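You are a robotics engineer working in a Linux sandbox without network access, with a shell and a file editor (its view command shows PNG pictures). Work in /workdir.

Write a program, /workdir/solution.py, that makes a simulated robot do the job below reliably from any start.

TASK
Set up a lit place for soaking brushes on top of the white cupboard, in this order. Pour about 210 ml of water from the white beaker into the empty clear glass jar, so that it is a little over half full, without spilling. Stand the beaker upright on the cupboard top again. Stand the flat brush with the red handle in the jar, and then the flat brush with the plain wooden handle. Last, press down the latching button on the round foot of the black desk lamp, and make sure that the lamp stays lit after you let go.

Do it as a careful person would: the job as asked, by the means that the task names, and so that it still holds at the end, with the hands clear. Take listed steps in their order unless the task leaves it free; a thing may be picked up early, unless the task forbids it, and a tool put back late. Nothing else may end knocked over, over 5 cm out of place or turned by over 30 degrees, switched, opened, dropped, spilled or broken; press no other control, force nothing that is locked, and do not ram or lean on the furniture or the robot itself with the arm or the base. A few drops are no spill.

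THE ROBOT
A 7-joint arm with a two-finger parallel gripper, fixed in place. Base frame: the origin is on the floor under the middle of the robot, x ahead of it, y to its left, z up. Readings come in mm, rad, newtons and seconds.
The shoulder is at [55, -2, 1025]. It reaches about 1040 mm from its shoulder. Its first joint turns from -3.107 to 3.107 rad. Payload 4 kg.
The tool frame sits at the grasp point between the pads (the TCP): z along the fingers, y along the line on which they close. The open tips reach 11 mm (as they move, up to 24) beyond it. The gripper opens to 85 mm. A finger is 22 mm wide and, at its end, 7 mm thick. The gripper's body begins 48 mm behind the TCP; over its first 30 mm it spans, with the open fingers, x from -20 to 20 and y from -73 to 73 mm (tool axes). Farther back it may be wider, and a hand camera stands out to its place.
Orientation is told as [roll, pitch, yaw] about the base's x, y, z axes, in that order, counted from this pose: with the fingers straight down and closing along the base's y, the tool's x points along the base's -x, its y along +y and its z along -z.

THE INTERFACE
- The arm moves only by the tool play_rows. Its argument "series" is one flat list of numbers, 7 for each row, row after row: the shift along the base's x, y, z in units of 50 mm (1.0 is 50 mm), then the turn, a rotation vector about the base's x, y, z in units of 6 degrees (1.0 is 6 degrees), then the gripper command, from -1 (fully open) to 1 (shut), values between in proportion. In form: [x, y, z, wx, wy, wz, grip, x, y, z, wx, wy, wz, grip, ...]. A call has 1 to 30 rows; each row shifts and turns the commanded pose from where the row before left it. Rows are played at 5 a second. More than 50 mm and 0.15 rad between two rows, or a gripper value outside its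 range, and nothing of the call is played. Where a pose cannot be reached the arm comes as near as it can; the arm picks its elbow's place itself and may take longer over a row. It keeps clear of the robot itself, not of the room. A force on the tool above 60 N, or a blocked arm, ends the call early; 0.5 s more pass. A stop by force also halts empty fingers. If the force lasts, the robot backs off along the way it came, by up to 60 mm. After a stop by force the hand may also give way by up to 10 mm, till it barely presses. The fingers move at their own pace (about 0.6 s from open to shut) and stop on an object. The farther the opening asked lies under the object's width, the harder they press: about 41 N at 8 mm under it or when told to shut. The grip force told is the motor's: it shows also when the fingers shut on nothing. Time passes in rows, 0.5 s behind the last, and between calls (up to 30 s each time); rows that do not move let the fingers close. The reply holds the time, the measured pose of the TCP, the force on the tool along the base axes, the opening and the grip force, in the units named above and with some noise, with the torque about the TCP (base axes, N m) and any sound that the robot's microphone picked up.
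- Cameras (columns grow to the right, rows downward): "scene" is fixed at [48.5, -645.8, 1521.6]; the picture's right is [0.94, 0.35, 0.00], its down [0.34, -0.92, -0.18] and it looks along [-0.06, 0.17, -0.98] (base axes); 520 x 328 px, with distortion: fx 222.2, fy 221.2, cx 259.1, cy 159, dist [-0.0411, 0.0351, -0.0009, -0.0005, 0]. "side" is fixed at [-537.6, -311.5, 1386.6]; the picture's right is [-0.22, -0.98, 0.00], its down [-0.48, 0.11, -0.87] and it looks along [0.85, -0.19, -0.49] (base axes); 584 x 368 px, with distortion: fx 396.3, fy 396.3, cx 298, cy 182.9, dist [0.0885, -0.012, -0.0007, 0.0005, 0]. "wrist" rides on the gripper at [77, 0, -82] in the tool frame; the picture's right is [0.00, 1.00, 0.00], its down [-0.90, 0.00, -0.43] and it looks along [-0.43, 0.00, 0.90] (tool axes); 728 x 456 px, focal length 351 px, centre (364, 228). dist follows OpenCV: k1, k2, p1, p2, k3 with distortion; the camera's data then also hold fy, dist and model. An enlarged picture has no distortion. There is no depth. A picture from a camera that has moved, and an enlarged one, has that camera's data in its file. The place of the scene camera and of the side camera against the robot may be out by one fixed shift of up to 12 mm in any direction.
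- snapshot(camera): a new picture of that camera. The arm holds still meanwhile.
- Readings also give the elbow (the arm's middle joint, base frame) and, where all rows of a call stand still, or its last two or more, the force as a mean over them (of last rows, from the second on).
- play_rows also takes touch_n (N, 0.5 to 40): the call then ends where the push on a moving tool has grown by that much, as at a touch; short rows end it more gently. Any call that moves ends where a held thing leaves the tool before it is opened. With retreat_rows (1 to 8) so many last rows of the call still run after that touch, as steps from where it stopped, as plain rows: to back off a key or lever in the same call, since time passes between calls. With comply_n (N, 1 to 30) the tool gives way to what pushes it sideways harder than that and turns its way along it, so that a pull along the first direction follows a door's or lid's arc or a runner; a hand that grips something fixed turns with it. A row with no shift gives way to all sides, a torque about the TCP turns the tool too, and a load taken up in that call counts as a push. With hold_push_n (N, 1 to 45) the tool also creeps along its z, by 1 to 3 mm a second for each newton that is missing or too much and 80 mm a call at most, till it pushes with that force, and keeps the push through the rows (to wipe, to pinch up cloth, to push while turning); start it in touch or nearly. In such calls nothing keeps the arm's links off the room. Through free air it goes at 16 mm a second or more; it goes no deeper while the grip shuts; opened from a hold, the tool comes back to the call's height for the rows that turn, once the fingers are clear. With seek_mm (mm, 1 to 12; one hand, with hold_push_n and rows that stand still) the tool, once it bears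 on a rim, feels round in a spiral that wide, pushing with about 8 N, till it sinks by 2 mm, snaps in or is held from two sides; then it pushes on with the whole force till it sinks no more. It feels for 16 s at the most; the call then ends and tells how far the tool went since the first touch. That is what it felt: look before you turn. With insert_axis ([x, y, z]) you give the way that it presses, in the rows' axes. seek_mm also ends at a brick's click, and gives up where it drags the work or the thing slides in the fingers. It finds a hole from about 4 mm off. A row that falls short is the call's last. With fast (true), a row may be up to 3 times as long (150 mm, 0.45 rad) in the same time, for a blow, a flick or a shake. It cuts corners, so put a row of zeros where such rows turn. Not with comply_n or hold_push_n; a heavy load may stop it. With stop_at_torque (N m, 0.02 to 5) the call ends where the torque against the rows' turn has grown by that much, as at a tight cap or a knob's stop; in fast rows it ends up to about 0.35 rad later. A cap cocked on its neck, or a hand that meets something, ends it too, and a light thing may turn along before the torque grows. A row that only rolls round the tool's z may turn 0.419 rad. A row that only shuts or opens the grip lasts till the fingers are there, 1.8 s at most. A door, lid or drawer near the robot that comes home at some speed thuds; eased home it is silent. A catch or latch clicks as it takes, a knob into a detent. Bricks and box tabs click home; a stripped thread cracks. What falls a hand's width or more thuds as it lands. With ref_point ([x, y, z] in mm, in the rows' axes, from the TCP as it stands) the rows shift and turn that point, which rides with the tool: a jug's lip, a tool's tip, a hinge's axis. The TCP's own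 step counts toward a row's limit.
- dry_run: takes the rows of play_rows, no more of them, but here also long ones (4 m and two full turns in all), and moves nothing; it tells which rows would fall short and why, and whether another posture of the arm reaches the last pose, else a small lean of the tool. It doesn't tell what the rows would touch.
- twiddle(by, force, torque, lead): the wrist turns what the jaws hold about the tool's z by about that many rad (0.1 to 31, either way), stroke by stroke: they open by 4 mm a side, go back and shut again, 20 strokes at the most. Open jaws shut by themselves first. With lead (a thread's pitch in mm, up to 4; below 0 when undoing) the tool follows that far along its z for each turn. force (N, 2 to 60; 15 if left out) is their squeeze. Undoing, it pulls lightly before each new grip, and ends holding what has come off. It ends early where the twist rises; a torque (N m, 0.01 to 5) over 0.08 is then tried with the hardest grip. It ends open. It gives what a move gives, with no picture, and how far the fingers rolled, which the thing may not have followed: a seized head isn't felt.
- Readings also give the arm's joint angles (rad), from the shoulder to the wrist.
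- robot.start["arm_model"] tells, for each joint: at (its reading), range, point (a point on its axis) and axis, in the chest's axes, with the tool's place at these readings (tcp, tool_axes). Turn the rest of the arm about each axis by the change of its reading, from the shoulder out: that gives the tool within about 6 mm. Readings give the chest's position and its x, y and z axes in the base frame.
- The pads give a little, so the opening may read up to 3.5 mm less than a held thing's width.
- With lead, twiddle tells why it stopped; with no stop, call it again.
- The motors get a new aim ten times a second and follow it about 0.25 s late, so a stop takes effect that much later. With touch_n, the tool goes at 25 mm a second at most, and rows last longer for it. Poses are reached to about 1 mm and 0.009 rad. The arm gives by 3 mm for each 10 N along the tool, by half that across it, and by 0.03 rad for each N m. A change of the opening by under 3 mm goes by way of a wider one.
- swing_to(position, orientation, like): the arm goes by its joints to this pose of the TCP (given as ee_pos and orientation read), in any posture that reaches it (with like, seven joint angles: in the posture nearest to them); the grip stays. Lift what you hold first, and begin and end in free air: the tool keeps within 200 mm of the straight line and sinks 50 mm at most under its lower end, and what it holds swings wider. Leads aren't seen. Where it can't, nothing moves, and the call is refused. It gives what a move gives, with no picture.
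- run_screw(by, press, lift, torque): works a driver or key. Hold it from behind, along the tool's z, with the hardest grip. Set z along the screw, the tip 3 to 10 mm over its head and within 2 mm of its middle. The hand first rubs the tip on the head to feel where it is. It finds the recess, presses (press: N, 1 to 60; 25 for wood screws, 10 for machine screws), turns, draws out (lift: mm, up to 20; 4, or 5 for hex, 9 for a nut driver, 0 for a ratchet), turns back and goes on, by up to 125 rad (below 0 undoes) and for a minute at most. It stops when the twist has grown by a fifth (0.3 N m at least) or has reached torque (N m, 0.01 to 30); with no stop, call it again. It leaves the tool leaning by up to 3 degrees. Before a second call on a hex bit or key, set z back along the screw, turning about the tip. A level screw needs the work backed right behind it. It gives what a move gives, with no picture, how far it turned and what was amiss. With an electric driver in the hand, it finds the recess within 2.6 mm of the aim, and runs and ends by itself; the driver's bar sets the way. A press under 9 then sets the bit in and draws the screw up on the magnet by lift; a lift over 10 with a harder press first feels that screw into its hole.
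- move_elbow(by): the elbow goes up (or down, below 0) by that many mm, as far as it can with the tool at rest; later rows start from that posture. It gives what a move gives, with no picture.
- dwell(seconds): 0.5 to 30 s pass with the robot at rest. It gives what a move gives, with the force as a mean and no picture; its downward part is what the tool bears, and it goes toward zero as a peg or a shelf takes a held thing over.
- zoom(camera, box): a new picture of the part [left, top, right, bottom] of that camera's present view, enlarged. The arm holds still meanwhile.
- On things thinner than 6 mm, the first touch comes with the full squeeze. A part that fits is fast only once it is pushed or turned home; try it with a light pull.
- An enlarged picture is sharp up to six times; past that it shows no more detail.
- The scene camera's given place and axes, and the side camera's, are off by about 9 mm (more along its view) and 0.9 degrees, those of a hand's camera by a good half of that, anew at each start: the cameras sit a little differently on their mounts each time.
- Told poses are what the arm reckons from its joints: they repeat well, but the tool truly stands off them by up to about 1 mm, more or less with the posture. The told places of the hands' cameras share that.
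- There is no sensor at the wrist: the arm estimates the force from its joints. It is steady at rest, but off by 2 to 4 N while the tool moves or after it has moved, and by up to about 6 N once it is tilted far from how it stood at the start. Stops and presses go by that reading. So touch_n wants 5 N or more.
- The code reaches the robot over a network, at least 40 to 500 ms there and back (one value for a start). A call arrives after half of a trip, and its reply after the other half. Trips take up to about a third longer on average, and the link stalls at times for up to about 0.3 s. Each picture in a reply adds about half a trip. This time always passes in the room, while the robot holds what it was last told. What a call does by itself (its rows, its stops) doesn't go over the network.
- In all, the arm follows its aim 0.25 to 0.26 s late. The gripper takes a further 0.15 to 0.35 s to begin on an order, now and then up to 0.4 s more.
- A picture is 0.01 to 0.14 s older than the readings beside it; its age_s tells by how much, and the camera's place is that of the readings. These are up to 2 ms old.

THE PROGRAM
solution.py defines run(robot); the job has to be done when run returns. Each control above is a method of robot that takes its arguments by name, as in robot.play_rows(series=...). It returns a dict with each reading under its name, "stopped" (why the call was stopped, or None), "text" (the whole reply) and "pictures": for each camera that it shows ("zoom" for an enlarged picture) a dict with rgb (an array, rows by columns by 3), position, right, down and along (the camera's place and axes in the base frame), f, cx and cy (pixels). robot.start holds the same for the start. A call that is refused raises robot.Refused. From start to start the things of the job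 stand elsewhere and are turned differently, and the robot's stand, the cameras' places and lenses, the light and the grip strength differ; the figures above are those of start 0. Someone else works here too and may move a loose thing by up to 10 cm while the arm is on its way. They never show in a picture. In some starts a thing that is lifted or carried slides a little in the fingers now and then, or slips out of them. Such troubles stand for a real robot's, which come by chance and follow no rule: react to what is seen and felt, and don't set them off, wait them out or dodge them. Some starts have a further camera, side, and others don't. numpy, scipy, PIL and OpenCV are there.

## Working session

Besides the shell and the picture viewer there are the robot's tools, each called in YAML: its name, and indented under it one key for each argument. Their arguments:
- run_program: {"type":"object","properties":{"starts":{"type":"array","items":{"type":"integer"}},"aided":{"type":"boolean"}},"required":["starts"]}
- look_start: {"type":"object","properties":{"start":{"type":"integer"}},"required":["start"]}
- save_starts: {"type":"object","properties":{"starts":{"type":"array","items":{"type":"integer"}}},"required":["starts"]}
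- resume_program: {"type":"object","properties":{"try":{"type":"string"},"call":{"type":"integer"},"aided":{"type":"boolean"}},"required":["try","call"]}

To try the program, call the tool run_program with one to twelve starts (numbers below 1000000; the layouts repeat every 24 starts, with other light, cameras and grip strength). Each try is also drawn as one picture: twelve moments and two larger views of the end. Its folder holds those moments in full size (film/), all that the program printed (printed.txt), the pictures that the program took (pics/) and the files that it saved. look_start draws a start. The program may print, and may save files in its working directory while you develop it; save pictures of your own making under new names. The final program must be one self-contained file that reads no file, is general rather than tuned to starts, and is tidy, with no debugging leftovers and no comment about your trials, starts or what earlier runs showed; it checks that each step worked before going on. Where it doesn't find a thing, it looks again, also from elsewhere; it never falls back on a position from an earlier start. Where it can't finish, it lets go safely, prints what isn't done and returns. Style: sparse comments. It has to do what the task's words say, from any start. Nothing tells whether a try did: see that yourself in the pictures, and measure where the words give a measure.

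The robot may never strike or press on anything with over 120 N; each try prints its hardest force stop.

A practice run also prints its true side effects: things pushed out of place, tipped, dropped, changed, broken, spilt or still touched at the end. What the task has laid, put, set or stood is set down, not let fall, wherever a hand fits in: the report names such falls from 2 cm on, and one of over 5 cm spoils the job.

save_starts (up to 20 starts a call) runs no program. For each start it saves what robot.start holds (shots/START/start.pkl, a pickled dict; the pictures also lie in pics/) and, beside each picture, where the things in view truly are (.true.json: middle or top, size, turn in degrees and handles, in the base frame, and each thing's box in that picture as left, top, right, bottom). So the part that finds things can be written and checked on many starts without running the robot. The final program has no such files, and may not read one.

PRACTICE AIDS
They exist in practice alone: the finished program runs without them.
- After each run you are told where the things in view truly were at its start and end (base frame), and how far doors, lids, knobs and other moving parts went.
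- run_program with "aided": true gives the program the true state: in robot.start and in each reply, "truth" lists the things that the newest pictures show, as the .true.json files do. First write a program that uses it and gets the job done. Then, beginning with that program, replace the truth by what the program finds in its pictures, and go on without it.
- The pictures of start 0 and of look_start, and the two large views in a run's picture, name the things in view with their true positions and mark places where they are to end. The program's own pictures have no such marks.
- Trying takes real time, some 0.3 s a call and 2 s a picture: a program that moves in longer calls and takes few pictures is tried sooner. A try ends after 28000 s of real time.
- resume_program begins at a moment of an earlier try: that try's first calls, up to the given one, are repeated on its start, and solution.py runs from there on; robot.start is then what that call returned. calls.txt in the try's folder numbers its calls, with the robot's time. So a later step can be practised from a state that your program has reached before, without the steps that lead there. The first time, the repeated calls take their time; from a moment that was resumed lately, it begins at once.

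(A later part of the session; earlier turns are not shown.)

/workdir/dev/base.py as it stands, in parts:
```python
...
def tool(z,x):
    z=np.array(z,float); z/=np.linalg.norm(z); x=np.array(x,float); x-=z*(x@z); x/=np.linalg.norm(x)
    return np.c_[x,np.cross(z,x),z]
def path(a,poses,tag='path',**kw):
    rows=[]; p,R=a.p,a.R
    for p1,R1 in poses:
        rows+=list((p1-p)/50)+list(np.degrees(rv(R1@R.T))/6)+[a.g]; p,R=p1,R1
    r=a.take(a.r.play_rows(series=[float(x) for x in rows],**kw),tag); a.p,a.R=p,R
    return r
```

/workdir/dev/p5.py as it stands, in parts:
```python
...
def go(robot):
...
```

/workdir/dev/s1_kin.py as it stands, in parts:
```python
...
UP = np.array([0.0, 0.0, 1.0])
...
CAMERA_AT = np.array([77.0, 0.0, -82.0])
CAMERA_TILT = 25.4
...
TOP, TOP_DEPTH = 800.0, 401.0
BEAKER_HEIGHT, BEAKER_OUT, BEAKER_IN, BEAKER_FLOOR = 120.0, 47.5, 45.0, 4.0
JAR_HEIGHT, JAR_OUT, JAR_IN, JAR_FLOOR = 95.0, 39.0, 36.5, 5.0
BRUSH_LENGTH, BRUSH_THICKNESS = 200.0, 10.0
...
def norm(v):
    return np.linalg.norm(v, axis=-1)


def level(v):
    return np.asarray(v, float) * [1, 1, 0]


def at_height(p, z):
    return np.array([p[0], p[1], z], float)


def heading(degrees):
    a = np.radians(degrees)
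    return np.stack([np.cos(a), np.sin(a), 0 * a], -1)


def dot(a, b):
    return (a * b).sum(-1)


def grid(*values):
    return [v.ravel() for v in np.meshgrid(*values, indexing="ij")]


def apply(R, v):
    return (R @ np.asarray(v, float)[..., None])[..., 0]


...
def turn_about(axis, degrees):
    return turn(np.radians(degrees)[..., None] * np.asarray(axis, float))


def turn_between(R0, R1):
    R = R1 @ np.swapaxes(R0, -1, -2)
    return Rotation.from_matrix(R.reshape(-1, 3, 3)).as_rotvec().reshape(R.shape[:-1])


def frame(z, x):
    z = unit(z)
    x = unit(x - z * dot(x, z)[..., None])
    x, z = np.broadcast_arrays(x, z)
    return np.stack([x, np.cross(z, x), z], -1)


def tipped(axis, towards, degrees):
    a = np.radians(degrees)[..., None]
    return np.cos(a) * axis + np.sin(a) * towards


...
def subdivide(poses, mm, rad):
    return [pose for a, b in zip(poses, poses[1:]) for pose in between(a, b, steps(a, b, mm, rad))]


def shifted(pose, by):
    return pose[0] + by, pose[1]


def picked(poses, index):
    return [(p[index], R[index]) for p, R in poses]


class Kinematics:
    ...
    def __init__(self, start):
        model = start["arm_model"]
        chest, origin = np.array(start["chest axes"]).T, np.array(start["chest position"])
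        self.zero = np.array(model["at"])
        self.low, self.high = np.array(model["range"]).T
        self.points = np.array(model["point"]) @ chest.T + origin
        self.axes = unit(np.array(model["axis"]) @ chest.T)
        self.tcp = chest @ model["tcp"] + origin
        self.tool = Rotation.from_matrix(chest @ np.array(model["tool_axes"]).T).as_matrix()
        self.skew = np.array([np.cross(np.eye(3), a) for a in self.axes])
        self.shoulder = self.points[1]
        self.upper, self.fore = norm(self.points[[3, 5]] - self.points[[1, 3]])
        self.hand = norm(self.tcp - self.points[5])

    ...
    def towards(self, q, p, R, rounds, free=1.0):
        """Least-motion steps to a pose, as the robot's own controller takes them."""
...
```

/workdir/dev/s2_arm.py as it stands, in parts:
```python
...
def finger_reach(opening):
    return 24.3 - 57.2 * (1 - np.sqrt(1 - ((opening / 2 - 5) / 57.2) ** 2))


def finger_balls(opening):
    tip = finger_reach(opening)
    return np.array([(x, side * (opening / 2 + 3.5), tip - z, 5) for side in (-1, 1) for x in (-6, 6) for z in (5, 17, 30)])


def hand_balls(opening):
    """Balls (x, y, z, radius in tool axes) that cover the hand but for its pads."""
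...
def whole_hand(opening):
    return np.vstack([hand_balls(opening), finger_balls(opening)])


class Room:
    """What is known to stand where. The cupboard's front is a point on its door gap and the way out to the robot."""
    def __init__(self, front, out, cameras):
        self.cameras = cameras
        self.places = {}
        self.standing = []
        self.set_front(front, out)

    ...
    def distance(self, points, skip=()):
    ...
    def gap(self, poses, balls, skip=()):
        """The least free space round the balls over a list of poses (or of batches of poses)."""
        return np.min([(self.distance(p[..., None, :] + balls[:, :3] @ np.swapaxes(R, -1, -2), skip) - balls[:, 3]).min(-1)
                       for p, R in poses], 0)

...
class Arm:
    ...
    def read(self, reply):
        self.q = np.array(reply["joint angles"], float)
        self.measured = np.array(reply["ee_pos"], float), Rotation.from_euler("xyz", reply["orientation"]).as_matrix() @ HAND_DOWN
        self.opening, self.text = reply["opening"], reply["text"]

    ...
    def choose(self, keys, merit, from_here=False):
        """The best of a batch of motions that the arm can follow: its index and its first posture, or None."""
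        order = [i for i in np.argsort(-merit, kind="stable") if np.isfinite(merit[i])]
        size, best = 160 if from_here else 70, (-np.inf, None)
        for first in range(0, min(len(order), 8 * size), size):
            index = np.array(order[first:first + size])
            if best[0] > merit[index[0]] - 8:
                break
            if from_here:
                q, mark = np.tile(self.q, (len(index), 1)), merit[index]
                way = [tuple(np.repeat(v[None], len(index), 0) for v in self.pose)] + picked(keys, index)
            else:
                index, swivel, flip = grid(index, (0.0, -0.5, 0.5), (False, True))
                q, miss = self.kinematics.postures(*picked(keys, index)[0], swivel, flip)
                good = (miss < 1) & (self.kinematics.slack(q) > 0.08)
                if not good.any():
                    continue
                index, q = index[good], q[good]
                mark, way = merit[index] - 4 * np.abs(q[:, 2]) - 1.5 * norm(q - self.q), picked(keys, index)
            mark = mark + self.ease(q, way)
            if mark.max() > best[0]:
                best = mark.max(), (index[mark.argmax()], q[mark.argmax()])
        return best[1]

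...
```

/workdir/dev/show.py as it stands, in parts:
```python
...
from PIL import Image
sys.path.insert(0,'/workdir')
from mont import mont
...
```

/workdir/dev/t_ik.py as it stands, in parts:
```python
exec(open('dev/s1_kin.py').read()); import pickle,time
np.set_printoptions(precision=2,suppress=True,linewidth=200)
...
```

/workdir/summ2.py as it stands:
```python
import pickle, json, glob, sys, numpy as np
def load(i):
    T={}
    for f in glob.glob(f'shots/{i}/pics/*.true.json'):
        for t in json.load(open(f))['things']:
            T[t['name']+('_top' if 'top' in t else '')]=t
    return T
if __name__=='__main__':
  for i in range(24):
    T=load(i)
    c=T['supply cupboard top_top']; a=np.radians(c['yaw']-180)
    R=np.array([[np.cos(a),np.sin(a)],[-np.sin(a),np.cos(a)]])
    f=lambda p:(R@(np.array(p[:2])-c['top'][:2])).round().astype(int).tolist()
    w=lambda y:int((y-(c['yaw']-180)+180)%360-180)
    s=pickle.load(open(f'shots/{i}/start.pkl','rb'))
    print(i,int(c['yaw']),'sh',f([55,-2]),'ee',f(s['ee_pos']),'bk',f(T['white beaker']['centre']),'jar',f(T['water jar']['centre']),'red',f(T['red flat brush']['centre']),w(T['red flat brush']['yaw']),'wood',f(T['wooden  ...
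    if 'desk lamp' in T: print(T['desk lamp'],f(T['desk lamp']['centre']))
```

```bash
cd /workdir && cat > dev/s4_plans.py <<'E'


# ---------------------------------------------------------------- motions
# A thing has a pose like the tool's. The beaker: middle of the rim, z up its axis, x to the pouring lip.
# A brush: end of the bristles, z along the handle, x out of the flat side that lay uppermost.

PINCH_OPENING, BRUSH_OPENING, CARRY = 42.0, 30.0, 125.0
BRUSH_LEAN = 14.0


def relative(tool, thing):
    back = np.swapaxes(tool[1], -1, -2)
    return apply(back, thing[0] - tool[0]), back @ thing[1]


def carried(tool, held):
    return tool[0] + apply(tool[1], held[0]), tool[1] @ held[1]


def holding(thing, held):
    R = thing[1] @ np.swapaxes(held[1], -1, -2)
    return thing[0] - apply(R, held[0]), R


def backed(pose, mm):
    return shifted(pose, -mm * pose[1][..., 2])


def allowed(gap, least, plenty, weight=1.0):
    return np.where(gap < least, -np.inf, weight * (np.minimum(gap, plenty) - plenty))


def in_reach(arm, poses):
    model = arm.kinematics
    far = np.array([norm(p - R[..., 2] * model.hand - model.shoulder) for p, R in poses])
    return np.where((far.min(0) > 275) & (far.max(0) < model.upper + model.fore - 6), 0, -np.inf)


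def beaker_balls():
    ring = heading(np.arange(0, 360, 20))
    return np.vstack([np.c_[ring * (r - 3) - UP * z, np.full(len(ring), 3)]
                      for z, r in ((2, BEAKER_OUT), (40, 46.5), (80, 45), (BEAKER_HEIGHT - 3, 43.5))])


def brush_balls(width):
    head = [(0, y * (width / 2 - 5), z, 5) for y in (-1, 0, 1) for z in (5, 18, 31, 44, 57)]
    return np.array(head + [(0, 0, z, 6) for z in np.linspace(70, BRUSH_LENGTH - 5, 11)])


def plan_look(arm, target, distance, slant, balls, skip=(), unlike=(), facing=None, beam=25):
    """A posture from which the hand's camera sees the target above the fingers."""
    room = arm.room
    tilt, azimuth, roll, scale = grid(np.clip(slant + np.array([0, -12, 12, 26]), 2, 75), np.arange(0, 360, 30),
                                      np.arange(0, 360, 30), (1.0, 1.25))
    sight = tipped(-UP, heading(azimuth), tilt)
    R = frame(sight, heading(roll)) @ turn_about([0, 1, 0], CAMERA_TILT - 13)
    camera = target - sight * (distance * scale)[:, None]
    pose = camera - R @ CAMERA_AT, R
    ray = target - sight[:, None] * np.linspace(60, distance, 8)[:, None]
    merit = (allowed(room.gap([pose], balls), 15, 40) + in_reach(arm, [pose]) - 0.5 * np.abs(tilt - slant) - 40 * (scale - 1)
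             - np.maximum(beam - room.distance(ray, skip + ("top",)).min(1), 0) + 3 * dot(R[..., 0], -room.out))
    if facing is not None:
        merit += 25 * dot(heading(roll), facing)
    for other in unlike:
        merit -= 25 * np.maximum(1.4 - norm(turn_between(other, R)), 0)
    found = arm.choose([pose], merit)
    return found and found[1]


def beaker_grip(place, azimuth, side, lean):
    """The pinch on the wall opposite the lip, and the pose that this gives the beaker."""
    lip = -heading(azimuth)
    ahead = side[..., None] * np.cross(UP, lip)
    rim = place + UP * BEAKER_HEIGHT + 0 * lip
    return (rim - 46 * lip - 12 * UP, frame(tipped(-UP, ahead, lean), ahead)), (rim, frame(UP, lip))


def over_jar(mouth, way, beyond, tilt, clear=4.0):
    """The tilted beaker, as low as it can be over the jar with its lip so far beyond the middle."""
    R = frame(tipped(UP, way, tilt), way)
    rise = min(BEAKER_HEIGHT * np.cos(np.radians(tilt)), (JAR_OUT + beyond) * np.tan(np.radians(88 - tilt)))
    return mouth + way * beyond + UP * (rise + clear) - R[..., 0] * BEAKER_OUT, R


def way_to_jar(mouth, way, side, ready):
    """From beside the jar, where the camera sees it past the beaker, to just short of pouring."""
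    beside = mouth - 120 * side[..., None] * np.cross(UP, way) + UP * (CARRY + BEAKER_HEIGHT - JAR_HEIGHT), frame(UP, way)
    return [beside] + [over_jar(mouth, way, beyond, ready * part, clear)
                       for beyond, part, clear in ((10, 0.25, 28), (18, 0.62, 22), (18, 0.88, 12), (18, 1.0, 4))]


def pour_merits(arm, mouth, way, side, held):
    room = arm.room
    beakers = way_to_jar(mouth, way, side, 43.0) + [over_jar(mouth, way, 3, tilt) for tilt in (57.0, 77.0)]
    tools = [holding(beaker, held) for beaker in beakers]
    merit = (allowed(room.gap(tools, hand_balls(8), ("beaker",)), 5, 25, 1.5) + in_reach(arm, tools)
             + allowed(room.gap(beakers, beaker_balls(), ("beaker", "jar")), 3, 10, 3) - 1.6 * norm(level(mouth - room.places["jar"])))
    return [tools[k] for k in (0, 1, 4, 6)], merit


def pour_options(room, *more):
    azimuth, offset, *more = grid(np.arange(0, 360, 10), (0, 4, 8, 12), *more)
    return room.places["jar"] + UP * JAR_HEIGHT + room.out * offset[:, None], azimuth, *more


def plan_pour(arm, held, side):
    mouth, azimuth = pour_options(arm.room)
    way = heading(azimuth)
    found = arm.choose(*pour_merits(arm, mouth, way, np.full(len(way), side), held), from_here=True)
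    return found and (mouth[found[0]] - arm.room.places["jar"], way[found[0]])


def way_to_beaker(grip):
    return [shifted(backed(grip, 55), UP * 60), backed(grip, 55), grip, shifted(grip, UP * CARRY)]


def plan_beaker(arm):
    """A pinch from which the pouring can follow without letting go."""
    room = arm.room
    mouth, pour_azimuth, side, lean = pour_options(room, (-1, 1), (25, 35))
    held = relative(*beaker_grip(room.places["beaker"], pour_azimuth + 180, side, lean))
    pour_keys, pour_merit = pour_merits(arm, mouth, heading(pour_azimuth), side, held)
    best_offset = pour_merit.reshape(36, 4, 4).max(1, keepdims=True).repeat(4, 1).ravel()
    index, swing = grid(np.flatnonzero(np.isfinite(pour_merit) & (pour_merit == best_offset)), (0, -30, 30, -60, 60, -100, 100))
    options = pour_azimuth[index] + 180 + swing, side[index], lean[index]
    keys = way_to_beaker(beaker_grip(room.places["beaker"], *options)[0])
    merit = (pour_merit[index] + allowed(room.gap(keys, whole_hand(PINCH_OPENING), ("beaker",)), 5, 25, 1.5)
             + in_reach(arm, keys) - 0.04 * np.abs(swing) - 0.2 * (lean[index] - 25))
    found = arm.choose(keys + picked(pour_keys, index), merit)
    return found and ([v[found[0]] for v in options], found[1])


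def lying_brush(middle, way):
    return middle + way * BRUSH_LENGTH / 2 + UP * BRUSH_THICKNESS / 2, frame(-way, UP)


def brush_grip(brush, at, lean, roll, side):
    """Pads across the brush so far from its tip, with their lowest corner just over the top."""
    way = -brush[1][..., 2]
    R = turn_about(way, roll) @ frame(tipped(-UP, way, lean), -side[..., None] * way)
    ends = brush[0] - way * at[..., None] + UP * (1.5 - BRUSH_THICKNESS / 2)
    rise = 11 * np.abs(R[..., 2, 0]) + 13 * np.abs(R[..., 2, 1])
    return ends + UP * rise[..., None] - R[..., 2] * finger_reach(11), R


def way_to_brush(grip):
    return [shifted(backed(grip, 70), UP * 60), backed(grip, 45), grip, shifted(grip, UP * 30), shifted(backed(grip, 30), UP * 130)]


def brush_grip_merits(arm, keys):
    room = arm.room
    return (allowed(room.gap(keys, hand_balls(BRUSH_OPENING)), 4, 15, 2) + in_reach(arm, keys)
            + allowed(room.gap(keys, finger_balls(BRUSH_OPENING), ("top",)), 3, 10, 2))


def standing_brush(jar, face, lean, aside=0.0):
    """The tip on the jar's floor and the handle just short of the rim; it leans to its face, or away from it."""
    sign = np.sign(lean)[..., None]
    foot = JAR_IN - 9 - (JAR_HEIGHT - JAR_FLOOR) * np.tan(np.radians(np.abs(lean)))
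    tip = jar + face * sign * foot[..., None] + np.cross(UP, face) * np.asarray(aside)[..., None] + UP * (JAR_FLOOR + 1)
    return tip, frame(tipped(UP, face, lean), face)


def way_into_jar(brush, held):
    down = holding(brush, held)
    return [shifted(down, UP * (JAR_HEIGHT + 35)), shifted(down, UP * 45), down, backed(down, 45), shifted(backed(down, 70), UP * 60)]


def standing_merits(arm, brush, held, width):
    room = arm.room
    keys = way_into_jar(brush, held)
    brushes = [carried(key, held) for key in keys[:3]]
    merit = (allowed(room.gap(keys, whole_hand(BRUSH_OPENING)), 4, 20, 1.5) + in_reach(arm, keys)
             + allowed(room.gap(brushes, brush_balls(width), ("jar", "top", "standing")), 3, 12, 1.5))
    if room.standing:
        merit += allowed(room.gap(subdivide(brushes, 15, 1), brush_balls(width), ("jar", "top")), -12, 3, 3)
    return keys, merit


def plan_standing(arm, held, width, first):
    """Where a brush is to lean. The first one leaves room for the second on the hand's side."""
    azimuth, lean = grid(np.arange(0, 360, 10), (-BRUSH_LEAN, BRUSH_LEAN))
    face, jar = heading(azimuth), arm.room.places["jar"]
    keys, merit = standing_merits(arm, standing_brush(jar, face, lean), held, width)
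    if first:
        merit += np.maximum(standing_merits(arm, standing_brush(jar, face, -lean), held, width)[1], -25) - 12 * (lean > 0)
    found = arm.choose(keys, merit)
    return found and ((face[found[0]], lean[found[0]]), found[1])


def plan_brush(arm, brush, crowded):
    """A grip near the handle's end, from which the brush can be stood in the jar."""
    options = at, lean, roll, side = grid((150, 140, 160, 130), (30, 22, 14, 40), (0, -8, 8), (1,))
    keys = way_to_brush(brush_grip(brush, *options))
    merit = (brush_grip_merits(arm, keys) - 0.3 * np.abs(at - 150) - 0.6 * np.abs(lean - 30) - 1.2 * np.abs(roll)
             + crowded(brush, at))
    found = arm.choose(keys, merit)
    return found and ([v[found[0]] for v in options], found[1])


def way_to_button(button, azimuth, lean):
    ahead = heading(azimuth)
    R = frame(tipped(-UP, ahead, lean), ahead)
    touch = button - R[..., 2] * finger_reach(0) + R[..., 0] * 9, R
    return [shifted(backed(touch, 60), UP * 20), shifted(touch, UP * 12), shifted(touch, -UP * 4)]


def plan_button(arm):
    options = azimuth, lean = grid(np.arange(0, 360, 15), (15, 22, 30, 38))
    keys = way_to_button(arm.room.places["button"], *options)
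    merit = allowed(arm.room.gap(keys, hand_balls(0)), 6, 25, 1.5) + in_reach(arm, keys) - 0.5 * lean
    found = arm.choose(keys, merit)
    return found and ([v[found[0]] for v in options], found[1])
E
cat > dev/t_plan.py <<'E'
import sys,pickle,time
sys.path.insert(0,'/workdir')
exec(''.join(open('/workdir/dev/'+f).read() for f in ('s1_kin.py','s2_arm.py','s4_plans.py')))
from summ2 import load
class Fake:
    class Refused(Exception): pass
def setup(i):
    r=Fake(); r.start=pickle.load(open(f'/workdir/shots/{i}/start.pkl','rb')); T=load(i)
    arm=Arm(r); c=T['supply cupboard top_top']; U=heading(c['yaw']-180.); V=np.cross(UP,U); C=np.array(c['top'])
    room=arm.room=Room(C+200*V,V,[p['position'] for k,p in r.start['pictures'].items() if k!='wrist'])
    room.places=dict(beaker=at_height(T['white beaker']['centre'],TOP),jar=at_height(T['water jar']['centre'],TOP),foot=C+250*U-90*V,button=C+203*U-60*V+UP*25)
    return arm,room,T,U,V,C,c['yaw']-180
if __name__=='__main__':
  np.set_printoptions(precision=2,suppress=True,linewidth=200)
  for i in map(int,sys.argv[1:]) if sys.argv[1:] else range(24):
    arm,room,T,U,V,C,y0=setup(i); t=time.time()
    f=plan_beaker(arm)
    w=lambda a:int((a-y0+180)%360-180)
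    if f:
        (az,side,lean),q=f
        grip,bk=beaker_grip(room.places['beaker'],az,side,lean)
        arm.q=q; arm.pose=way_to_beaker(grip)[0]
        for k in subdivide(way_to_beaker(grip),30,.1): arm.q=arm.kinematics.towards(arm.q[None],*k,3)[0][0]; arm.pose=k
        g=plan_pour(arm,relative(grip,bk),side)
        print(i,'grip',w(az),side,lean,q,'pour',g and (w(np.degrees(np.arctan2(g[1][1],g[1][0]))),norm(level(g[0])).round()),'%.1fs'%(time.time()-t))
    else: print(i,'NO BEAKER PLAN')
    for name,wd in (('red flat brush',24),('wooden paste brush',30)):
        t=time.time()
        br=lying_brush(at_height(T[name]['centre'],TOP),heading(T[name]['yaw']))
        f=plan_brush(arm,br,lambda b,a:0)
        if not f: print('    ',name,'NO GRIP'); f=([np.array(v) for v in (150.,30.,0.,1.)],arm.q)
        held=relative(brush_grip(br,*f[0]),br)
        g=plan_standing(arm,held,wd,wd==24)
        print('    ',name,np.array(f[0]),f[1],g and (w(np.degrees(np.arctan2(g[0][0][1],g[0][0][0]))),g[0][1],g[1]),'%.1fs'%(time.time()-t))
        if g:
            b=standing_brush(room.places['jar'],*g[0]); room.standing+=[(b[0],b[0]+b[1][:,2]*200)]+[(b[0]+s*b[1][:,1]*6,b[0]+s*b[1][:,1]*6+b[1][:,2]*60) for s in (-1,1)]
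    f=plan_button(arm); print('     button',f and (w(f[0][0]),f[0][1],f[1]))
E
python3 dev/t_plan.py
```

```text
0 grip -30 1 35 [-1.23  0.18  0.    1.97  0.74  0.71 -1.36] pour (-180, np.float64(0.0)) 0.2s
     red flat brush NO GRIP
     red flat brush [150.  30.   0.   1.] [-1.34  0.2  -0.05  1.87  0.68  0.74 -1.23] (140, np.float64(-14.0), array([-1.52,  0.79,  0.  ,  0.81, -0.66,  1.04,  1.02])) 0.0s
     wooden paste brush [150  30   0   1] [-1.34  0.53 -0.5   1.71 -2.29 -0.64 -1.08] (140, np.float64(14.0), array([-1.76,  0.67,  0.  ,  1.52,  1.51, -1.  , -1.01])) 0.1s
     button (-15, np.int64(30), array([-1.1 ,  1.08,  0.  ,  0.6 , -0.42,  1.13,  0.96]))
1 grip -175 -1 35 [-1.18  0.56  0.    1.39 -0.43  0.69  0.75] pour (5, np.float64(8.0)) 0.2s
     red flat brush [140  14  -8   1] [-0.32  0.93  0.    0.7  -0.23  1.67 -0.41] (35, np.float64(-14.0), array([-0.45,  0.67,  0.  ,  1.31, -1.91, -1.02,  1.32])) 0.1s
     wooden paste brush [150  30   0   1] [-0.77  0.5  -0.5   1.76  0.85  0.6   2.08] (55, np.float64(14.0), array([-0.31,  0.55,  0.  ,  1.76, -1.46, -1.03,  0.87])) 0.1s
     button (0, np.int64(22), array([-0.37,  1.03,  0.  ,  0.64, -0.36,  1.33,  1.22]))
2 grip 40 1 25 [-2.01  0.54 -0.5   1.38 -0.05  0.94  0.76] pour (-140, np.float64(0.0)) 0.3s
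     red flat brush [160  40   8   1] [-0.46  0.63  0.    1.59  0.94  0.8   1.2 ] (150, np.float64(-14.0), array([-1.83,  0.06,  0.  ,  1.78, -0.64,  1.09,  1.42])) 0.1s
     wooden paste brush NO GRIP
     wooden paste brush [150.  30.   0.   1.] [-1.95  0.57 -0.48  1.29 -0.03  1.    0.72] (150, np.float64(14.0), array([-2.43,  0.41,  0.  ,  2.02,  2.  , -1.57, -0.66])) 0.0s
     button (0, np.int64(22), array([-0.95,  1.1 ,  0.  ,  0.48, -0.32,  1.34,  0.98]))
3 grip 125 -1 35 [-0.75  0.37  0.    1.7   0.7   0.84 -1.41] pour (5, np.float64(0.0)) 0.3s
     red flat brush [150  30   0   1] [-0.23  0.31 -0.5   2.04  0.93  0.76  1.45] (55, np.float64(-14.0), array([-0.5 ,  0.6 ,  0.  ,  1.15,  0.75,  0.97, -1.21])) 0.1s
     wooden paste brush NO GRIP
     wooden paste brush [150.  30.   0.   1.] [-0.83  0.39 -0.03  1.6   0.66  0.88 -1.3 ] (55, np.float64(14.0), array([-0.22,  0.57,  0.  ,  1.71,  1.6 ,  1.1 , -2.24])) 0.0s
     button (0, np.int64(22), array([-0.37,  1.03,  0.  ,  0.64, -0.36,  1.33,  1.22]))
4 grip 120 -1 35 [-1.08  0.2   0.    1.94  0.7   1.09 -1.9 ] pour (0, np.float64(0.0)) 0.3s
     red flat brush NO GRIP
     red flat brush [150.  30.   0.   1.] [-1.16  0.18  0.02  1.9   0.69  1.09 -1.78] (60, np.float64(-14.0), array([-1.18,  0.45,  0.  ,  1.41,  0.81,  0.9 , -1.31])) 0.0s
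     wooden paste brush NO GRIP
     wooden paste brush [150.  30.   0.   1.] [-1.16  0.18  0.02  1.9   0.69  1.09 -1.78] (50, np.float64(14.0), array([-0.82,  0.58,  0.  ,  1.7 ,  1.43,  1.3 , -2.24])) 0.0s
     button (0, np.int64(22), array([-0.95,  1.1 ,  0.  ,  0.48, -0.32,  1.34,  0.98]))
5 grip -45 1 25 [-0.89  0.27  0.    1.74  0.37  0.83 -0.9 ] pour (165, np.float64(0.0)) 0.3s
     red flat brush NO GRIP
     red flat brush [150.  30.   0.   1.] [-0.94  0.29 -0.03  1.65  0.35  0.88 -0.83] (55, np.float64(-14.0), array([-0.84,  0.46,  0.  ,  1.39,  0.65,  0.68, -0.95])) 0.0s
     wooden paste brush [150  14   8   1] [-0.53  0.89 -0.5   0.88  0.66  1.36  1.33] (55, np.float64(14.0), array([-0.5 ,  0.64,  0.  ,  2.04, -1.08, -1.34,  0.37])) 0.1s
     button (0, np.int64(22), array([-0.44,  0.96,  0.  ,  0.79, -0.38,  1.28,  1.31]))
6 grip -55 1 35 [-0.49  0.46  0.    1.56  0.69  1.03 -1.59] pour (-175, np.float64(12.0)) 0.2s
     red flat brush [150  30   0   1] [0.24 0.35 0.   1.93 0.72 0.71 1.6 ] (45, np.float64(14.0), array([-0.33,  0.65,  0.  ,  1.56,  1.53,  1.14, -2.15])) 0.1s
     wooden paste brush [130  14   0   1] [-0.34  0.92  0.    0.73 -0.1   1.72 -0.42] (155, np.float64(14.0), array([-1.54,  1.2 , -0.5 ,  0.85,  2.05, -1.5 , -1.18])) 0.0s
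     button (0, np.int64(22), array([-0.31,  1.13,  0.  ,  0.42, -0.34,  1.42,  1.11]))
7 grip -55 1 25 [-0.77  0.12  0.    1.92  0.47  0.9  -1.24] pour (175, np.float64(0.0)) 0.3s
     red flat brush NO GRIP
     red flat brush [150.  30.   0.   1.] [-0.84  0.14 -0.02  1.85  0.44  0.93 -1.15] (35, np.float64(-14.0), array([-0.69,  0.26,  0.  ,  1.69,  0.88,  0.94, -1.51])) 0.0s
     wooden paste brush NO GRIP
     wooden paste brush [150.  30.   0.   1.] [-0.84  0.14 -0.02  1.85  0.44  0.93 -1.15] (25, np.float64(14.0), array([ 0.08,  0.51,  0.5 ,  1.9 ,  1.2 ,  1.21, -2.29])) 0.0s
     button (0, np.int64(22), array([-0.26,  0.66,  0.  ,  1.38, -0.41,  0.94,  1.26]))
8 grip 120 -1 35 [-1.13  0.26  0.    1.87  0.7   1.08 -1.85] pour (0, np.float64(0.0)) 0.3s
     red flat brush [150  30   0   1] [-1.01  0.44 -0.5   1.85 -2.22 -0.66 -1.33] (60, np.float64(-14.0), array([-1.07,  0.53,  0.  ,  1.28,  0.81,  1.02, -1.36])) 0.1s
     wooden paste brush [150  30   0   1] [-1.3   0.48 -0.5   1.79 -2.27 -0.62 -1.15] (60, np.float64(14.0), array([-0.76,  0.55,  0.  ,  1.75,  1.51,  1.21, -2.26])) 0.1s
     button (0, np.int64(22), array([-0.95,  1.1 ,  0.  ,  0.48, -0.32,  1.34,  0.98]))
9 grip -35 1 25 [-0.83  0.2   0.    1.83  0.33  0.77 -0.77] pour (175, np.float64(0.0)) 0.3s
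     red flat brush [150  22   0   1] [-0.25  0.23 -0.5   2.05  0.61  0.72  1.88] (55, np.float64(-14.0), array([-0.36,  0.34,  0.  ,  1.71,  1.12,  0.89, -1.71])) 0.1s
     wooden paste brush NO GRIP
     wooden paste brush [150.  30.   0.   1.] [-0.89  0.23 -0.03  1.74  0.31  0.82 -0.72] (55, np.float64(14.0), array([-0.03,  0.4 ,  0.  ,  2.03, -1.6 , -1.23,  0.74])) 0.0s
     button (0, np.int64(22), array([-0.3 ,  0.76,  0.  ,  1.19, -0.39,  1.04,  1.26]))
10 grip -105 1 35 [-1.04  0.47 -0.5   1.61  0.75  1.49 -2.27] pour (175, np.float64(0.0)) 0.3s
     red flat brush [150  40   8   1] [0.38 0.29 0.   2.21 1.19 0.69 0.81] (135, np.float64(-14.0), array([-1.23,  0.47,  0.  ,  1.25,  2.55, -1.15, -1.86])) 0.1s
     wooden paste brush NO GRIP
     wooden paste brush [150.  30.   0.   1.] [-1.11  0.42 -0.49  1.61  0.75  1.49 -2.18] (135, np.float64(14.0), array([-1.65,  0.66,  0.  ,  1.54,  1.84, -1.47, -0.94])) 0.0s
     button (0, np.int64(22), array([-0.38,  0.71,  0.  ,  1.28, -0.41,  1.03,  1.36]))
11 grip -30 1 25 [-1.32  0.18  0.    1.85  0.41  0.83 -1.01] pour (-180, np.float64(0.0)) 0.3s
     red flat brush [150  14   0   1] [-1.04  0.9   0.    0.78 -0.1   1.69 -0.43] (30, np.float64(-14.0), array([-1.17,  0.61,  0.  ,  1.4 ,  1.16,  1.27, -1.91])) 0.1s
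     wooden paste brush [150  30   0   1] [-1.44  0.72  0.    1.27 -0.58  1.1  -1.55] (40, np.float64(14.0), array([-0.95,  0.56,  0.  ,  1.73,  1.41,  1.33, -2.26])) 0.1s
     button (0, np.int64(22), array([-1.01,  0.98,  0.  ,  0.74, -0.34,  1.23,  1.09]))
12 grip 120 -1 35 [-1.21  0.5   0.    1.5   0.67  1.14 -1.7 ] pour (0, np.float64(8.0)) 0.2s
     red flat brush NO GRIP
     red flat brush [150.  30.   0.   1.] [-1.27  0.49 -0.    1.44  0.66  1.16 -1.6 ] (60, np.float64(14.0), array([-0.76,  0.6 ,  0.  ,  1.66,  1.5 ,  1.21, -2.21])) 0.0s
     wooden paste brush [130  14  -8   1] [-1.16  0.99  0.    0.6  -0.23  1.72 -0.46] None 0.0s
     button (0, np.int64(22), array([-0.95,  1.1 ,  0.  ,  0.48, -0.32,  1.34,  0.99]))
13 grip -115 1 25 [-0.65  0.2   0.    1.83  0.37  1.38 -2.27] pour (165, np.float64(0.0)) 0.3s
     red flat brush [150  14   0   1] [-0.15  0.85  0.    0.86 -0.11  1.65 -0.46] (5, np.float64(-14.0), array([-0.44,  0.49,  0.  ,  1.6 ,  1.02,  1.53, -2.15])) 0.1s
     wooden paste brush [150  22   0   1] [-0.1   0.93  0.    0.75  0.34  1.64  1.08] (5, np.float64(14.0), array([ 0.09,  0.77,  0.5 ,  1.58,  0.94,  1.58, -2.25])) 0.1s
     button (0, np.int64(22), array([-0.18,  0.72,  0.  ,  1.27, -0.38,  0.96,  1.16]))
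14 grip -85 1 25 [-0.77  0.26  0.    1.74  0.48  1.15 -1.7 ] pour (155, np.float64(0.0)) 0.3s
     red flat brush [150  22   0   1] [-0.64  0.31 -0.5   1.94 -2.64 -0.61 -0.72] (25, np.float64(-14.0), array([-0.76,  0.5 ,  0.  ,  1.44,  1.05,  1.03, -1.66])) 0.1s
     wooden paste brush [150  30  -8   1] [-0.98  0.81  0.    1.08 -0.57  1.26 -1.19] (25, np.float64(14.0), array([-0.5 ,  0.49,  0.  ,  1.87,  1.56,  1.18, -2.28])) 0.1s
     button (0, np.int64(22), array([-0.41,  0.82,  0.  ,  1.06, -0.39,  1.14,  1.35]))
15 grip 155 -1 25 [-1.    0.36  0.    1.61  0.13  0.75 -0.3 ] pour (5, np.float64(0.0)) 0.3s
     red flat brush [150  14   0   1] [-0.45  0.3  -0.5   1.89  0.33  0.78  2.54] (55, np.float64(-14.0), array([-0.33,  0.35,  0.  ,  1.84,  1.4 ,  0.9 , -2.  ])) 0.1s
     wooden paste brush NO GRIP
     wooden paste brush [150.  30.   0.   1.] [-1.02  0.39 -0.01  1.5   0.13  0.82 -0.28] (55, np.float64(14.0), array([-0.05,  0.39,  0.  ,  2.06, -1.58, -1.21,  0.73])) 0.0s
     button (0, np.int64(22), array([-0.3 ,  0.76,  0.  ,  1.19, -0.39,  1.04,  1.26]))
16 grip -125 -1 35 [-1.57  0.21  0.    1.94 -0.65  1.2   2.05] pour (-5, np.float64(0.0)) 0.3s
     red flat brush [150  14   0   1] [-0.31  0.83  0.    0.9  -0.18  1.58 -0.8 ] (125, np.float64(-14.0), array([-1.35,  0.44,  0.  ,  1.69, -1.31,  1.  ,  1.96])) 0.1s
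     wooden paste brush NO GRIP
     wooden paste brush [150.  30.   0.   1.] [-1.5   0.17 -0.02  1.91 -0.65  1.21  1.94] (135, np.float64(14.0), array([-1.61,  0.6 ,  0.  ,  1.66, -1.33,  1.42,  2.25])) 0.0s
     button (0, np.int64(22), array([-0.23,  0.82,  0.  ,  1.06, -0.37,  1.07,  1.16]))
17 grip -25 1 35 [-0.73  0.36  0.    1.71  0.52  0.58 -0.87] pour (-175, np.float64(12.0)) 0.2s
     red flat brush [150  30   0   1] [-0.59  0.45 -0.5   1.83  0.79  0.52  2.22] (65, np.float64(14.0), array([-0.32,  0.51,  0.  ,  1.83, -1.29, -0.9 ,  0.8 ])) 0.1s
     wooden paste brush NO GRIP
     wooden paste brush [150.  30.   0.   1.] [-0.81  0.41 -0.08  1.58  0.49  0.66 -0.79] (115, np.float64(14.0), array([-1.07,  0.46,  0.  ,  1.93,  1.09, -0.8 , -0.68])) 0.0s
     button (0, np.int64(22), array([-0.37,  1.03,  0.  ,  0.64, -0.36,  1.33,  1.22]))
18 grip 115 -1 35 [-0.75  0.41  0.    1.63  0.7   0.96 -1.54] pour (-5, np.float64(0.0)) 0.3s
     red flat brush [150  22   0   1] [-0.44  0.67  0.    1.27 -0.24  1.5  -0.64] (45, np.float64(-14.0), array([-0.49,  0.37,  0.  ,  1.65,  1.1 ,  0.92, -1.7 ])) 0.1s
     wooden paste brush [150  30   0   1] [-0.35  0.37  0.5   1.94 -0.92  0.73 -1.62] (45, np.float64(14.0), array([-0.19,  0.44,  0.  ,  1.97, -1.63, -1.24,  0.77])) 0.1s
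     button (0, np.int64(22), array([-0.3 ,  0.76,  0.  ,  1.19, -0.39,  1.04,  1.26]))
19 grip -60 1 35 [-1.15  0.2   0.    1.94  0.72  1.06 -1.85] pour (-180, np.float64(0.0)) 0.3s
     red flat brush NO GRIP
     red flat brush [150.  30.   0.   1.] [-1.23  0.18  0.01  1.89  0.7   1.06 -1.73] (140, np.float64(-14.0), array([-1.81,  0.55,  0.  ,  1.24,  2.33, -1.09, -1.73])) 0.0s
     wooden paste brush [150  30   0   1] [-0.79  0.54  0.    1.6   0.63  0.84  1.68] (140, np.float64(14.0), array([-2.12,  0.59,  0.  ,  1.67,  1.7 , -1.29, -0.92])) 0.1s
     button (0, np.int64(22), array([-1.01,  0.98,  0.  ,  0.73, -0.34,  1.23,  1.09]))
20 grip -105 1 35 [-0.68  0.32  0.    1.78  0.58  1.34 -2.16] pour (175, np.float64(8.0)) 0.2s
     red flat brush [150  30   0   1] [0.45 0.2  0.   2.14 0.69 0.9  1.15] (145, np.float64(-14.0), array([-1.18,  0.41,  0.  ,  1.47,  2.29, -1.2 , -1.49])) 0.1s
     wooden paste brush NO GRIP
     wooden paste brush [150.  30.   0.   1.] [-0.74  0.27  0.02  1.77  0.6   1.34 -2.07] (145, np.float64(14.0), array([-1.53,  0.56,  0.  ,  1.73,  1.87, -1.49, -0.84])) 0.0s
     button (0, np.int64(22), array([-0.34,  0.61,  0.  ,  1.48, -0.44,  0.93,  1.37]))
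21 grip -105 1 25 [-0.67  0.15  0.    1.89  0.42  1.3  -2.1 ] pour (175, np.float64(0.0)) 0.3s
     red flat brush [150  30   0   1] [-0.06  0.27 -0.5   2.1  -2.21 -0.7  -1.65] (45, np.float64(-14.0), array([-0.46,  0.22,  0.  ,  1.75,  0.89,  0.97, -1.56])) 0.1s
     wooden paste brush [150  22   0   1] [-0.35  0.25  0.5   2.   -0.59  0.7  -2.01] (45, np.float64(14.0), array([ 0.  ,  0.46,  0.  ,  2.17, -1.64, -1.45,  0.52])) 0.1s
     button (0, np.int64(22), array([-0.18,  0.72,  0.  ,  1.27, -0.39,  0.97,  1.16]))
22 grip -65 1 25 [-0.75  0.18  0.    1.85  0.49  0.99 -1.42] pour (175, np.float64(0.0)) 0.3s
     red flat brush [150  14  -8   1] [-0.17  0.69  0.    1.2  -0.11  1.52  0.15] (5, np.float64(-14.0), array([-0.32,  0.56,  0.  ,  1.49,  1.04,  1.53, -2.13])) 0.1s
     wooden paste brush [150  14   0   1] [-0.16  0.73  0.    1.1   0.24  1.38  1.24] (45, np.float64(14.0), array([-0.01,  0.59,  0.  ,  2.18, -1.56, -1.57,  0.37])) 0.1s
     button (0, np.int64(22), array([-0.26,  0.66,  0.  ,  1.38, -0.41,  0.94,  1.27]))
23 grip -65 1 35 [-0.75  0.41  0.    1.64  0.7   0.96 -1.55] pour (175, np.float64(12.0)) 0.2s
     red flat brush [150  14   0   1] [-0.33  0.91  0.    0.75 -0.05  1.72 -0.22] (35, np.float64(-14.0), array([-0.62,  0.59,  0.  ,  1.44,  1.26,  0.99, -1.81])) 0.1s
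     wooden paste brush [150  22   8   1] [-0.3   0.3   0.5   1.95 -0.59  0.64 -2.57] (45, np.float64(14.0), array([-0.4 ,  0.63,  0.  ,  1.8 , -1.46, -1.28,  0.69])) 0.1s
     button (0, np.int64(22), array([-0.41,  0.82,  0.  ,  1.06, -0.39,  1.14,  1.34]))
```

```bash
cd /workdir && python3 - <<'E'
s=open('dev/s2_arm.py').read()
s=s.replace('''        """The best of a batch of motions that the arm can follow: its index and its first posture, or None."""''','''        """The best of a batch of motions that the arm can follow: its index, first posture and mark, or None."""''')
s=s.replace("best = mark.max(), (index[mark.argmax()], q[mark.argmax()])","best = mark.max(), (index[mark.argmax()], q[mark.argmax()], mark.max())")
open('dev/s2_arm.py','w').write(s)
s=open('dev/s4_plans.py').read()
a=s.index('def plan_standing'); b=s.index('def way_to_button')
s=s[:a]+'''def plan_standing(arm, held, width, first):
    """Where a brush is to lean. The first one leaves room for the second on the hand's side."""
    azimuth, lean = grid(np.arange(0, 360, 10), (-14, -9, 9, 14))
    face, jar = heading(azimuth), arm.room.places["jar"]
    keys, merit = standing_merits(arm, standing_brush(jar, face, lean), held, width)
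    if first:
        merit -= 15 * (lean > 0) + 10 * np.maximum(dot(face * np.sign(lean)[:, None], arm.room.out), 0)
    found = arm.choose(keys, merit - 0.4 * np.abs(np.abs(lean) - 14))
    return found and ((face[found[0]], lean[found[0]]), *found[1:])


def plan_brush(arm, brush, crowded, width, first):
    """A grip near the handle's end, from which the brush can be stood in the jar."""
    best = (-np.inf, None)
    for side, lean in itertools.product((1, -1), (30, 20, 10, 0, -10)):
        liking = -0.6 * abs(lean - 22) - 8 * (side < 0)
        options = at, _, roll, _ = grid((150, 140, 160, 130), (lean,), (0, -8, 8), (side,))
        keys = way_to_brush(brush_grip(brush, *options))
        merit = liking + brush_grip_merits(arm, keys) - 0.3 * np.abs(at - 150) - 1.2 * np.abs(roll) + crowded(brush, at)
        found = merit.max() > best[0] and arm.choose(keys, merit)
        if found and found[2] > best[0]:
            chosen = [v[found[0]] for v in options]
            then = plan_standing(arm, relative(brush_grip(brush, *chosen), brush), width, first)
            if then and found[2] + then[2] > best[0]:
                best = found[2] + then[2], (chosen, found[1], found[2] + then[2])
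    return best[1]


'''+s[b:]
s=s.replace("BRUSH_LEAN = 14.0\n","")
open('dev/s4_plans.py','w').write(s)
s=open('dev/t_plan.py').read()
s=s.replace("plan_brush(arm,br,lambda b,a:0)","plan_brush(arm,br,lambda b,a:0,wd,wd==24)").replace("np.array(f[0]),f[1],g and","np.array(f[0]),f[1],int(f[-1]) if len(f)>2 else None,g and")
s=s.replace("    f=plan_button(arm); print('     button',f and (w(f[0][0]),f[0][1],f[1]))","").replace("print(i,'grip'","0 and print(i,'grip'").replace("print('    ',name,","print(i,name[:3],").replace("g[0][1],g[1])","int(g[0][1]),g[1])")
open('dev/t_plan.py','w').write(s)
E
python3 dev/t_plan.py
```

```text
0 red [150 -10  -8   1] [-1.04  0.82  0.    0.92 -0.03  1.18 -0.55] -37 (50, -9, array([-0.97,  0.95,  0.  ,  1.27,  1.84,  1.26, -2.29])) 0.1s
0 woo [150  20   0   1] [-1.35  0.62 -0.5   1.45  0.56  0.88  2.39] -14 (80, 14, array([-0.99,  0.64,  0.  ,  1.83, -0.94, -1.01,  0.53])) 0.3s
1 red [150  10  -8   1] [-0.31  0.88  0.    0.81 -0.2   1.56 -0.41] -28 (25, -14, array([-0.41,  0.78,  0.  ,  1.15, -1.91, -1.24,  1.28])) 0.2s
1 woo [150  20   0   1] [-0.78  0.58 -0.5   1.51  0.55  0.85  2.41] -13 (55, 9, array([-0.31,  0.59,  0.  ,  1.78, -1.35, -1.1 ,  0.76])) 0.4s
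2 red [150   0   8   1] [-0.89  0.84  0.    0.86 -0.1   1.34  2.34] -32 (-180, -14, array([-2.47,  0.63, -0.5 ,  1.77, -0.95,  1.47,  2.33])) 0.2s
2 woo NO GRIP
2 woo [150.  30.   0.   1.] [-1.95  0.57 -0.48  1.29 -0.03  1.    0.72] None (170, 9, array([-2.59,  0.61, -0.5 ,  1.61, -0.8 ,  1.57,  2.18])) 0.1s
3 red [150  20   0   1] [0.03 0.3  0.   1.89 0.38 0.74 2.07] -9 (45, -14, array([-0.41,  0.67,  0.  ,  1.18,  1.04,  1.08, -1.59])) 0.2s
3 woo [140   0   0  -1] [-0.51  0.97  0.    0.6  -0.    1.58  2.73] -64 (55, 9, array([0.1 , 0.91, 0.5 , 1.81, 1.83, 1.21, 0.34])) 0.3s
4 red NO GRIP
4 red [150.  30.   0.   1.] [-1.16  0.18  0.02  1.9   0.69  1.09 -1.78] None (60, -14, array([-1.18,  0.45,  0.  ,  1.41,  0.81,  0.9 , -1.31])) 0.1s
4 woo NO GRIP
4 woo [150.  30.   0.   1.] [-1.16  0.18  0.02  1.9   0.69  1.09 -1.78] None (50, 9, array([-0.85,  0.53,  0.  ,  1.66,  1.35,  1.24, -2.13])) 0.1s
5 red [150   0  -8   1] [-0.41  0.91  0.    0.73 -0.13  1.46 -0.33] -29 (5, -14, array([-0.56,  0.85,  0.  ,  1.18,  1.36,  1.46, -2.05])) 0.1s
5 woo [150  10   8   1] [-0.39  0.84  0.    0.88  0.17  1.28  1.58] -29 (35, 9, array([-0.41,  0.8 ,  0.  ,  1.59,  1.63,  1.49, -2.41])) 0.3s
6 red [150  20   0   1] [0.11 0.38 0.   1.77 0.38 0.81 2.01] -30 (35, 14, array([-0.29,  0.84,  0.  ,  1.37,  1.56,  1.42, -2.2 ])) 0.4s
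6 woo [150  10   0   1] [-0.33  0.89  0.    0.77 -0.07  1.64 -0.42] -34 (155, 9, array([-1.54,  1.17, -0.5 ,  0.83,  2.05, -1.5 , -1.23])) 0.4s
7 red [130 -10   0   1] [-0.22  0.57  0.    1.39  0.13  1.05 -0.73] -32 (5, -14, array([-0.16,  0.85,  0.5 ,  1.6 ,  1.12,  1.4 , -2.32])) 0.1s
7 woo NO GRIP
7 woo [150.  30.   0.   1.] [-0.84  0.14 -0.02  1.85  0.44  0.93 -1.15] None (15, 9, array([-0.32,  0.54,  0.  ,  1.64,  1.16,  1.52, -2.21])) 0.2s
8 red [150  20   0   1] [-0.72  0.46  0.    1.63  0.25  0.76  2.47] -10 (60, -14, array([-1.01,  0.52,  0.  ,  1.44,  1.11,  0.96, -1.67])) 0.2s
8 woo [150  20   0   1] [-1.01  0.5   0.    1.56  0.19  0.76  2.64] -16 (60, 9, array([-0.76,  0.59,  0.  ,  1.78,  1.6 ,  1.27, -2.35])) 0.4s
9 red [150  20   0   1] [-0.28  0.24 -0.5   2.01  0.55  0.75  1.95] -12 (45, -14, array([-0.3 ,  0.42,  0.  ,  1.62,  1.11,  1.08, -1.82])) 0.2s
9 woo [130  10   8  -1] [-0.27  0.97  0.    0.61  0.21  1.62 -2.54] -84 (55, 9, array([-0.01,  0.69,  0.  ,  1.97,  1.6 ,  1.53,  0.46])) 0.3s
10 red [140 -10   8  -1] [-0.33  0.55  0.    1.43 -0.22  1.24 -0.5 ] -48 (145, -14, array([-1.51,  0.79,  0.  ,  1.59, -1.54,  1.51, -0.73])) 0.2s
10 woo [150   0   0  -1] [-0.59  0.68  0.    1.17 -0.    1.29  2.45] -39 (145, 9, array([-1.89,  1.06, -0.5 ,  1.36, -1.22,  1.54, -0.85])) 0.3s
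11 red [150  10   0   1] [-1.02  0.82  0.    0.92 -0.08  1.56 -0.44] -13 (30, -14, array([-1.15,  0.63,  0.  ,  1.43,  1.24,  1.29, -1.99])) 0.2s
11 woo [150  20   0   1] [-1.34  0.73  0.    1.14 -0.36  1.18 -1.79] -10 (40, 9, array([-0.95,  0.6 ,  0.  ,  1.75,  1.49,  1.38, -2.34])) 0.4s
12 red [140 -10   0  -1] [-0.88  0.91  0.    0.72 -0.16  1.57 -1.21] -50 (30, -9, array([-0.68,  1.13,  0.5 ,  0.97,  1.12,  1.51,  1.14])) 0.2s
12 woo [150   0   0   1] [-1.03  0.84  0.    0.86 -0.    1.44 -0.6 ] -25 (50, 9, array([-0.47,  0.99,  0.5 ,  1.51,  1.45,  1.34, -2.44])) 0.3s
13 red [150  10   0   1] [-0.13  0.78  0.    0.99 -0.08  1.52 -0.47] -13 (5, -14, array([-0.42,  0.52,  0.  ,  1.63,  1.07,  1.56, -2.21])) 0.2s
13 woo [160  20   0   1] [-0.11  0.93  0.    0.75  0.31  1.63  1.08] -23 (5, 9, array([ 0.08,  0.72,  0.5 ,  1.57,  0.93,  1.58, -2.2 ])) 0.3s
14 red [150  20   0   1] [-0.65  0.33 -0.5   1.89  0.45  0.67  2.48] -13 (15, -14, array([-0.72,  0.6 ,  0.  ,  1.31,  1.04,  1.22, -1.75])) 0.3s
14 woo [150  20  -8   1] [-0.87  0.76  0.    1.08 -0.38  1.2  -1.37] -38 (5, 9, array([-0.48,  0.75,  0.  ,  1.44,  1.36,  1.53, -2.18])) 0.2s
15 red [150  20   0   1] [-0.43  0.23 -0.5   2.02  0.43  0.63  2.42] -16 (35, -14, array([-0.31,  0.49,  0.  ,  1.5 ,  1.05,  1.24, -1.86])) 0.3s
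15 woo NO GRIP
15 woo [150.  30.   0.   1.] [-1.02  0.39 -0.01  1.5   0.13  0.82 -0.28] None (55, 9, array([-0.09,  0.33,  0.  ,  2.01, -1.67, -1.13,  0.87])) 0.3s
16 red [150  10   0   1] [-0.27  0.78  0.    1.   -0.13  1.48 -0.82] -14 (135, -14, array([-1.4 ,  0.55,  0.  ,  1.58, -1.29,  1.21,  2.04])) 0.3s
16 woo NO GRIP
16 woo [150.  30.   0.   1.] [-1.5   0.17 -0.02  1.91 -0.65  1.21  1.94] None (135, 9, array([-1.58,  0.55,  0.  ,  1.63, -1.26,  1.37,  2.15])) 0.1s
17 red [150  20   0   1] [-0.59  0.54 -0.5   1.57  0.5   0.8   2.54] -37 (55, 14, array([-0.23,  0.69,  0.  ,  1.71, -1.34, -1.22,  0.72])) 0.4s
17 woo NO GRIP
17 woo [150.  30.   0.   1.] [-0.81  0.41 -0.08  1.58  0.49  0.66 -0.79] None (155, 9, array([-1.43,  0.95, -0.5 ,  0.94,  2.31, -1.31, -1.42])) 0.3s
18 red [150  20   0   1] [-0.42  0.65  0.    1.3  -0.23  1.46 -0.66] -5 (35, -14, array([-0.45,  0.46,  0.  ,  1.55,  1.1 ,  1.12, -1.81])) 0.2s
18 woo [150  20   0   1] [-0.62  0.4   0.    1.73 -0.32  0.76 -2.25] -12 (45, 9, array([-0.18,  0.49,  0.  ,  1.99, -1.54, -1.31,  0.67])) 0.3s
19 red [150 -10   0   1] [-0.96  0.86  0.    0.83  0.08  1.3  -0.49] -27 (30, -14, array([-1.06,  0.87,  0.  ,  1.36,  1.52,  1.52, -2.23])) 0.2s
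19 woo [150  30   0   1] [-0.79  0.54  0.    1.6   0.63  0.84  1.68] -14 (50, 9, array([-0.98,  0.5 ,  0.  ,  1.72,  1.43,  1.14, -2.14])) 0.4s
20 red [150  30   0   1] [0.45 0.2  0.   2.14 0.69 0.9  1.15] -29 (35, -9, array([-0.4 ,  0.39,  0.  ,  1.56,  0.97,  1.16, -1.75])) 0.2s
20 woo NO GRIP
20 woo [150.  30.   0.   1.] [-0.74  0.27  0.02  1.77  0.6   1.34 -2.07] None (55, 9, array([-0.57,  0.3 , -0.5 ,  2.12,  1.59,  1.23, -2.32])) 0.1s
21 red [150  20   0   1] [0.22 0.27 0.   1.93 0.37 0.71 2.13] -11 (25, -14, array([-0.34,  0.41,  0.  ,  1.63,  1.03,  1.32, -1.97])) 0.2s
21 woo [150  10   0   1] [-0.64  0.35  0.    1.75 -0.11  0.89 -2.54] -20 (35, 9, array([ 0.33,  0.68,  0.5 ,  2.  , -1.83, -1.35,  0.57])) 0.5s
22 red [150  10  -8   1] [-0.18  0.62  0.    1.31 -0.12  1.41  0.17] -23 (5, -14, array([-0.3 ,  0.59,  0.  ,  1.51,  1.09,  1.56, -2.18])) 0.2s
22 woo [150  10   0   1] [-0.2   0.71  0.    1.12  0.17  1.35  1.29] -25 (45, 9, array([-0.03,  0.57,  0.  ,  2.17, -1.55, -1.54,  0.4 ])) 0.4s
23 red [150  10   0   1] [-0.51  0.87 -0.5   0.9   0.31  1.61 -0.42] -29 (25, -9, array([-0.55,  0.71,  0.  ,  1.36,  1.36,  1.24, -2.  ])) 0.3s
23 woo [150  20   0  -1] [-0.55  0.3   0.    1.89  0.01  0.6  -0.03] -19 (45, 14, array([-0.44,  0.59,  0.  ,  1.94,  1.88,  1.24,  0.58])) 0.4s
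```

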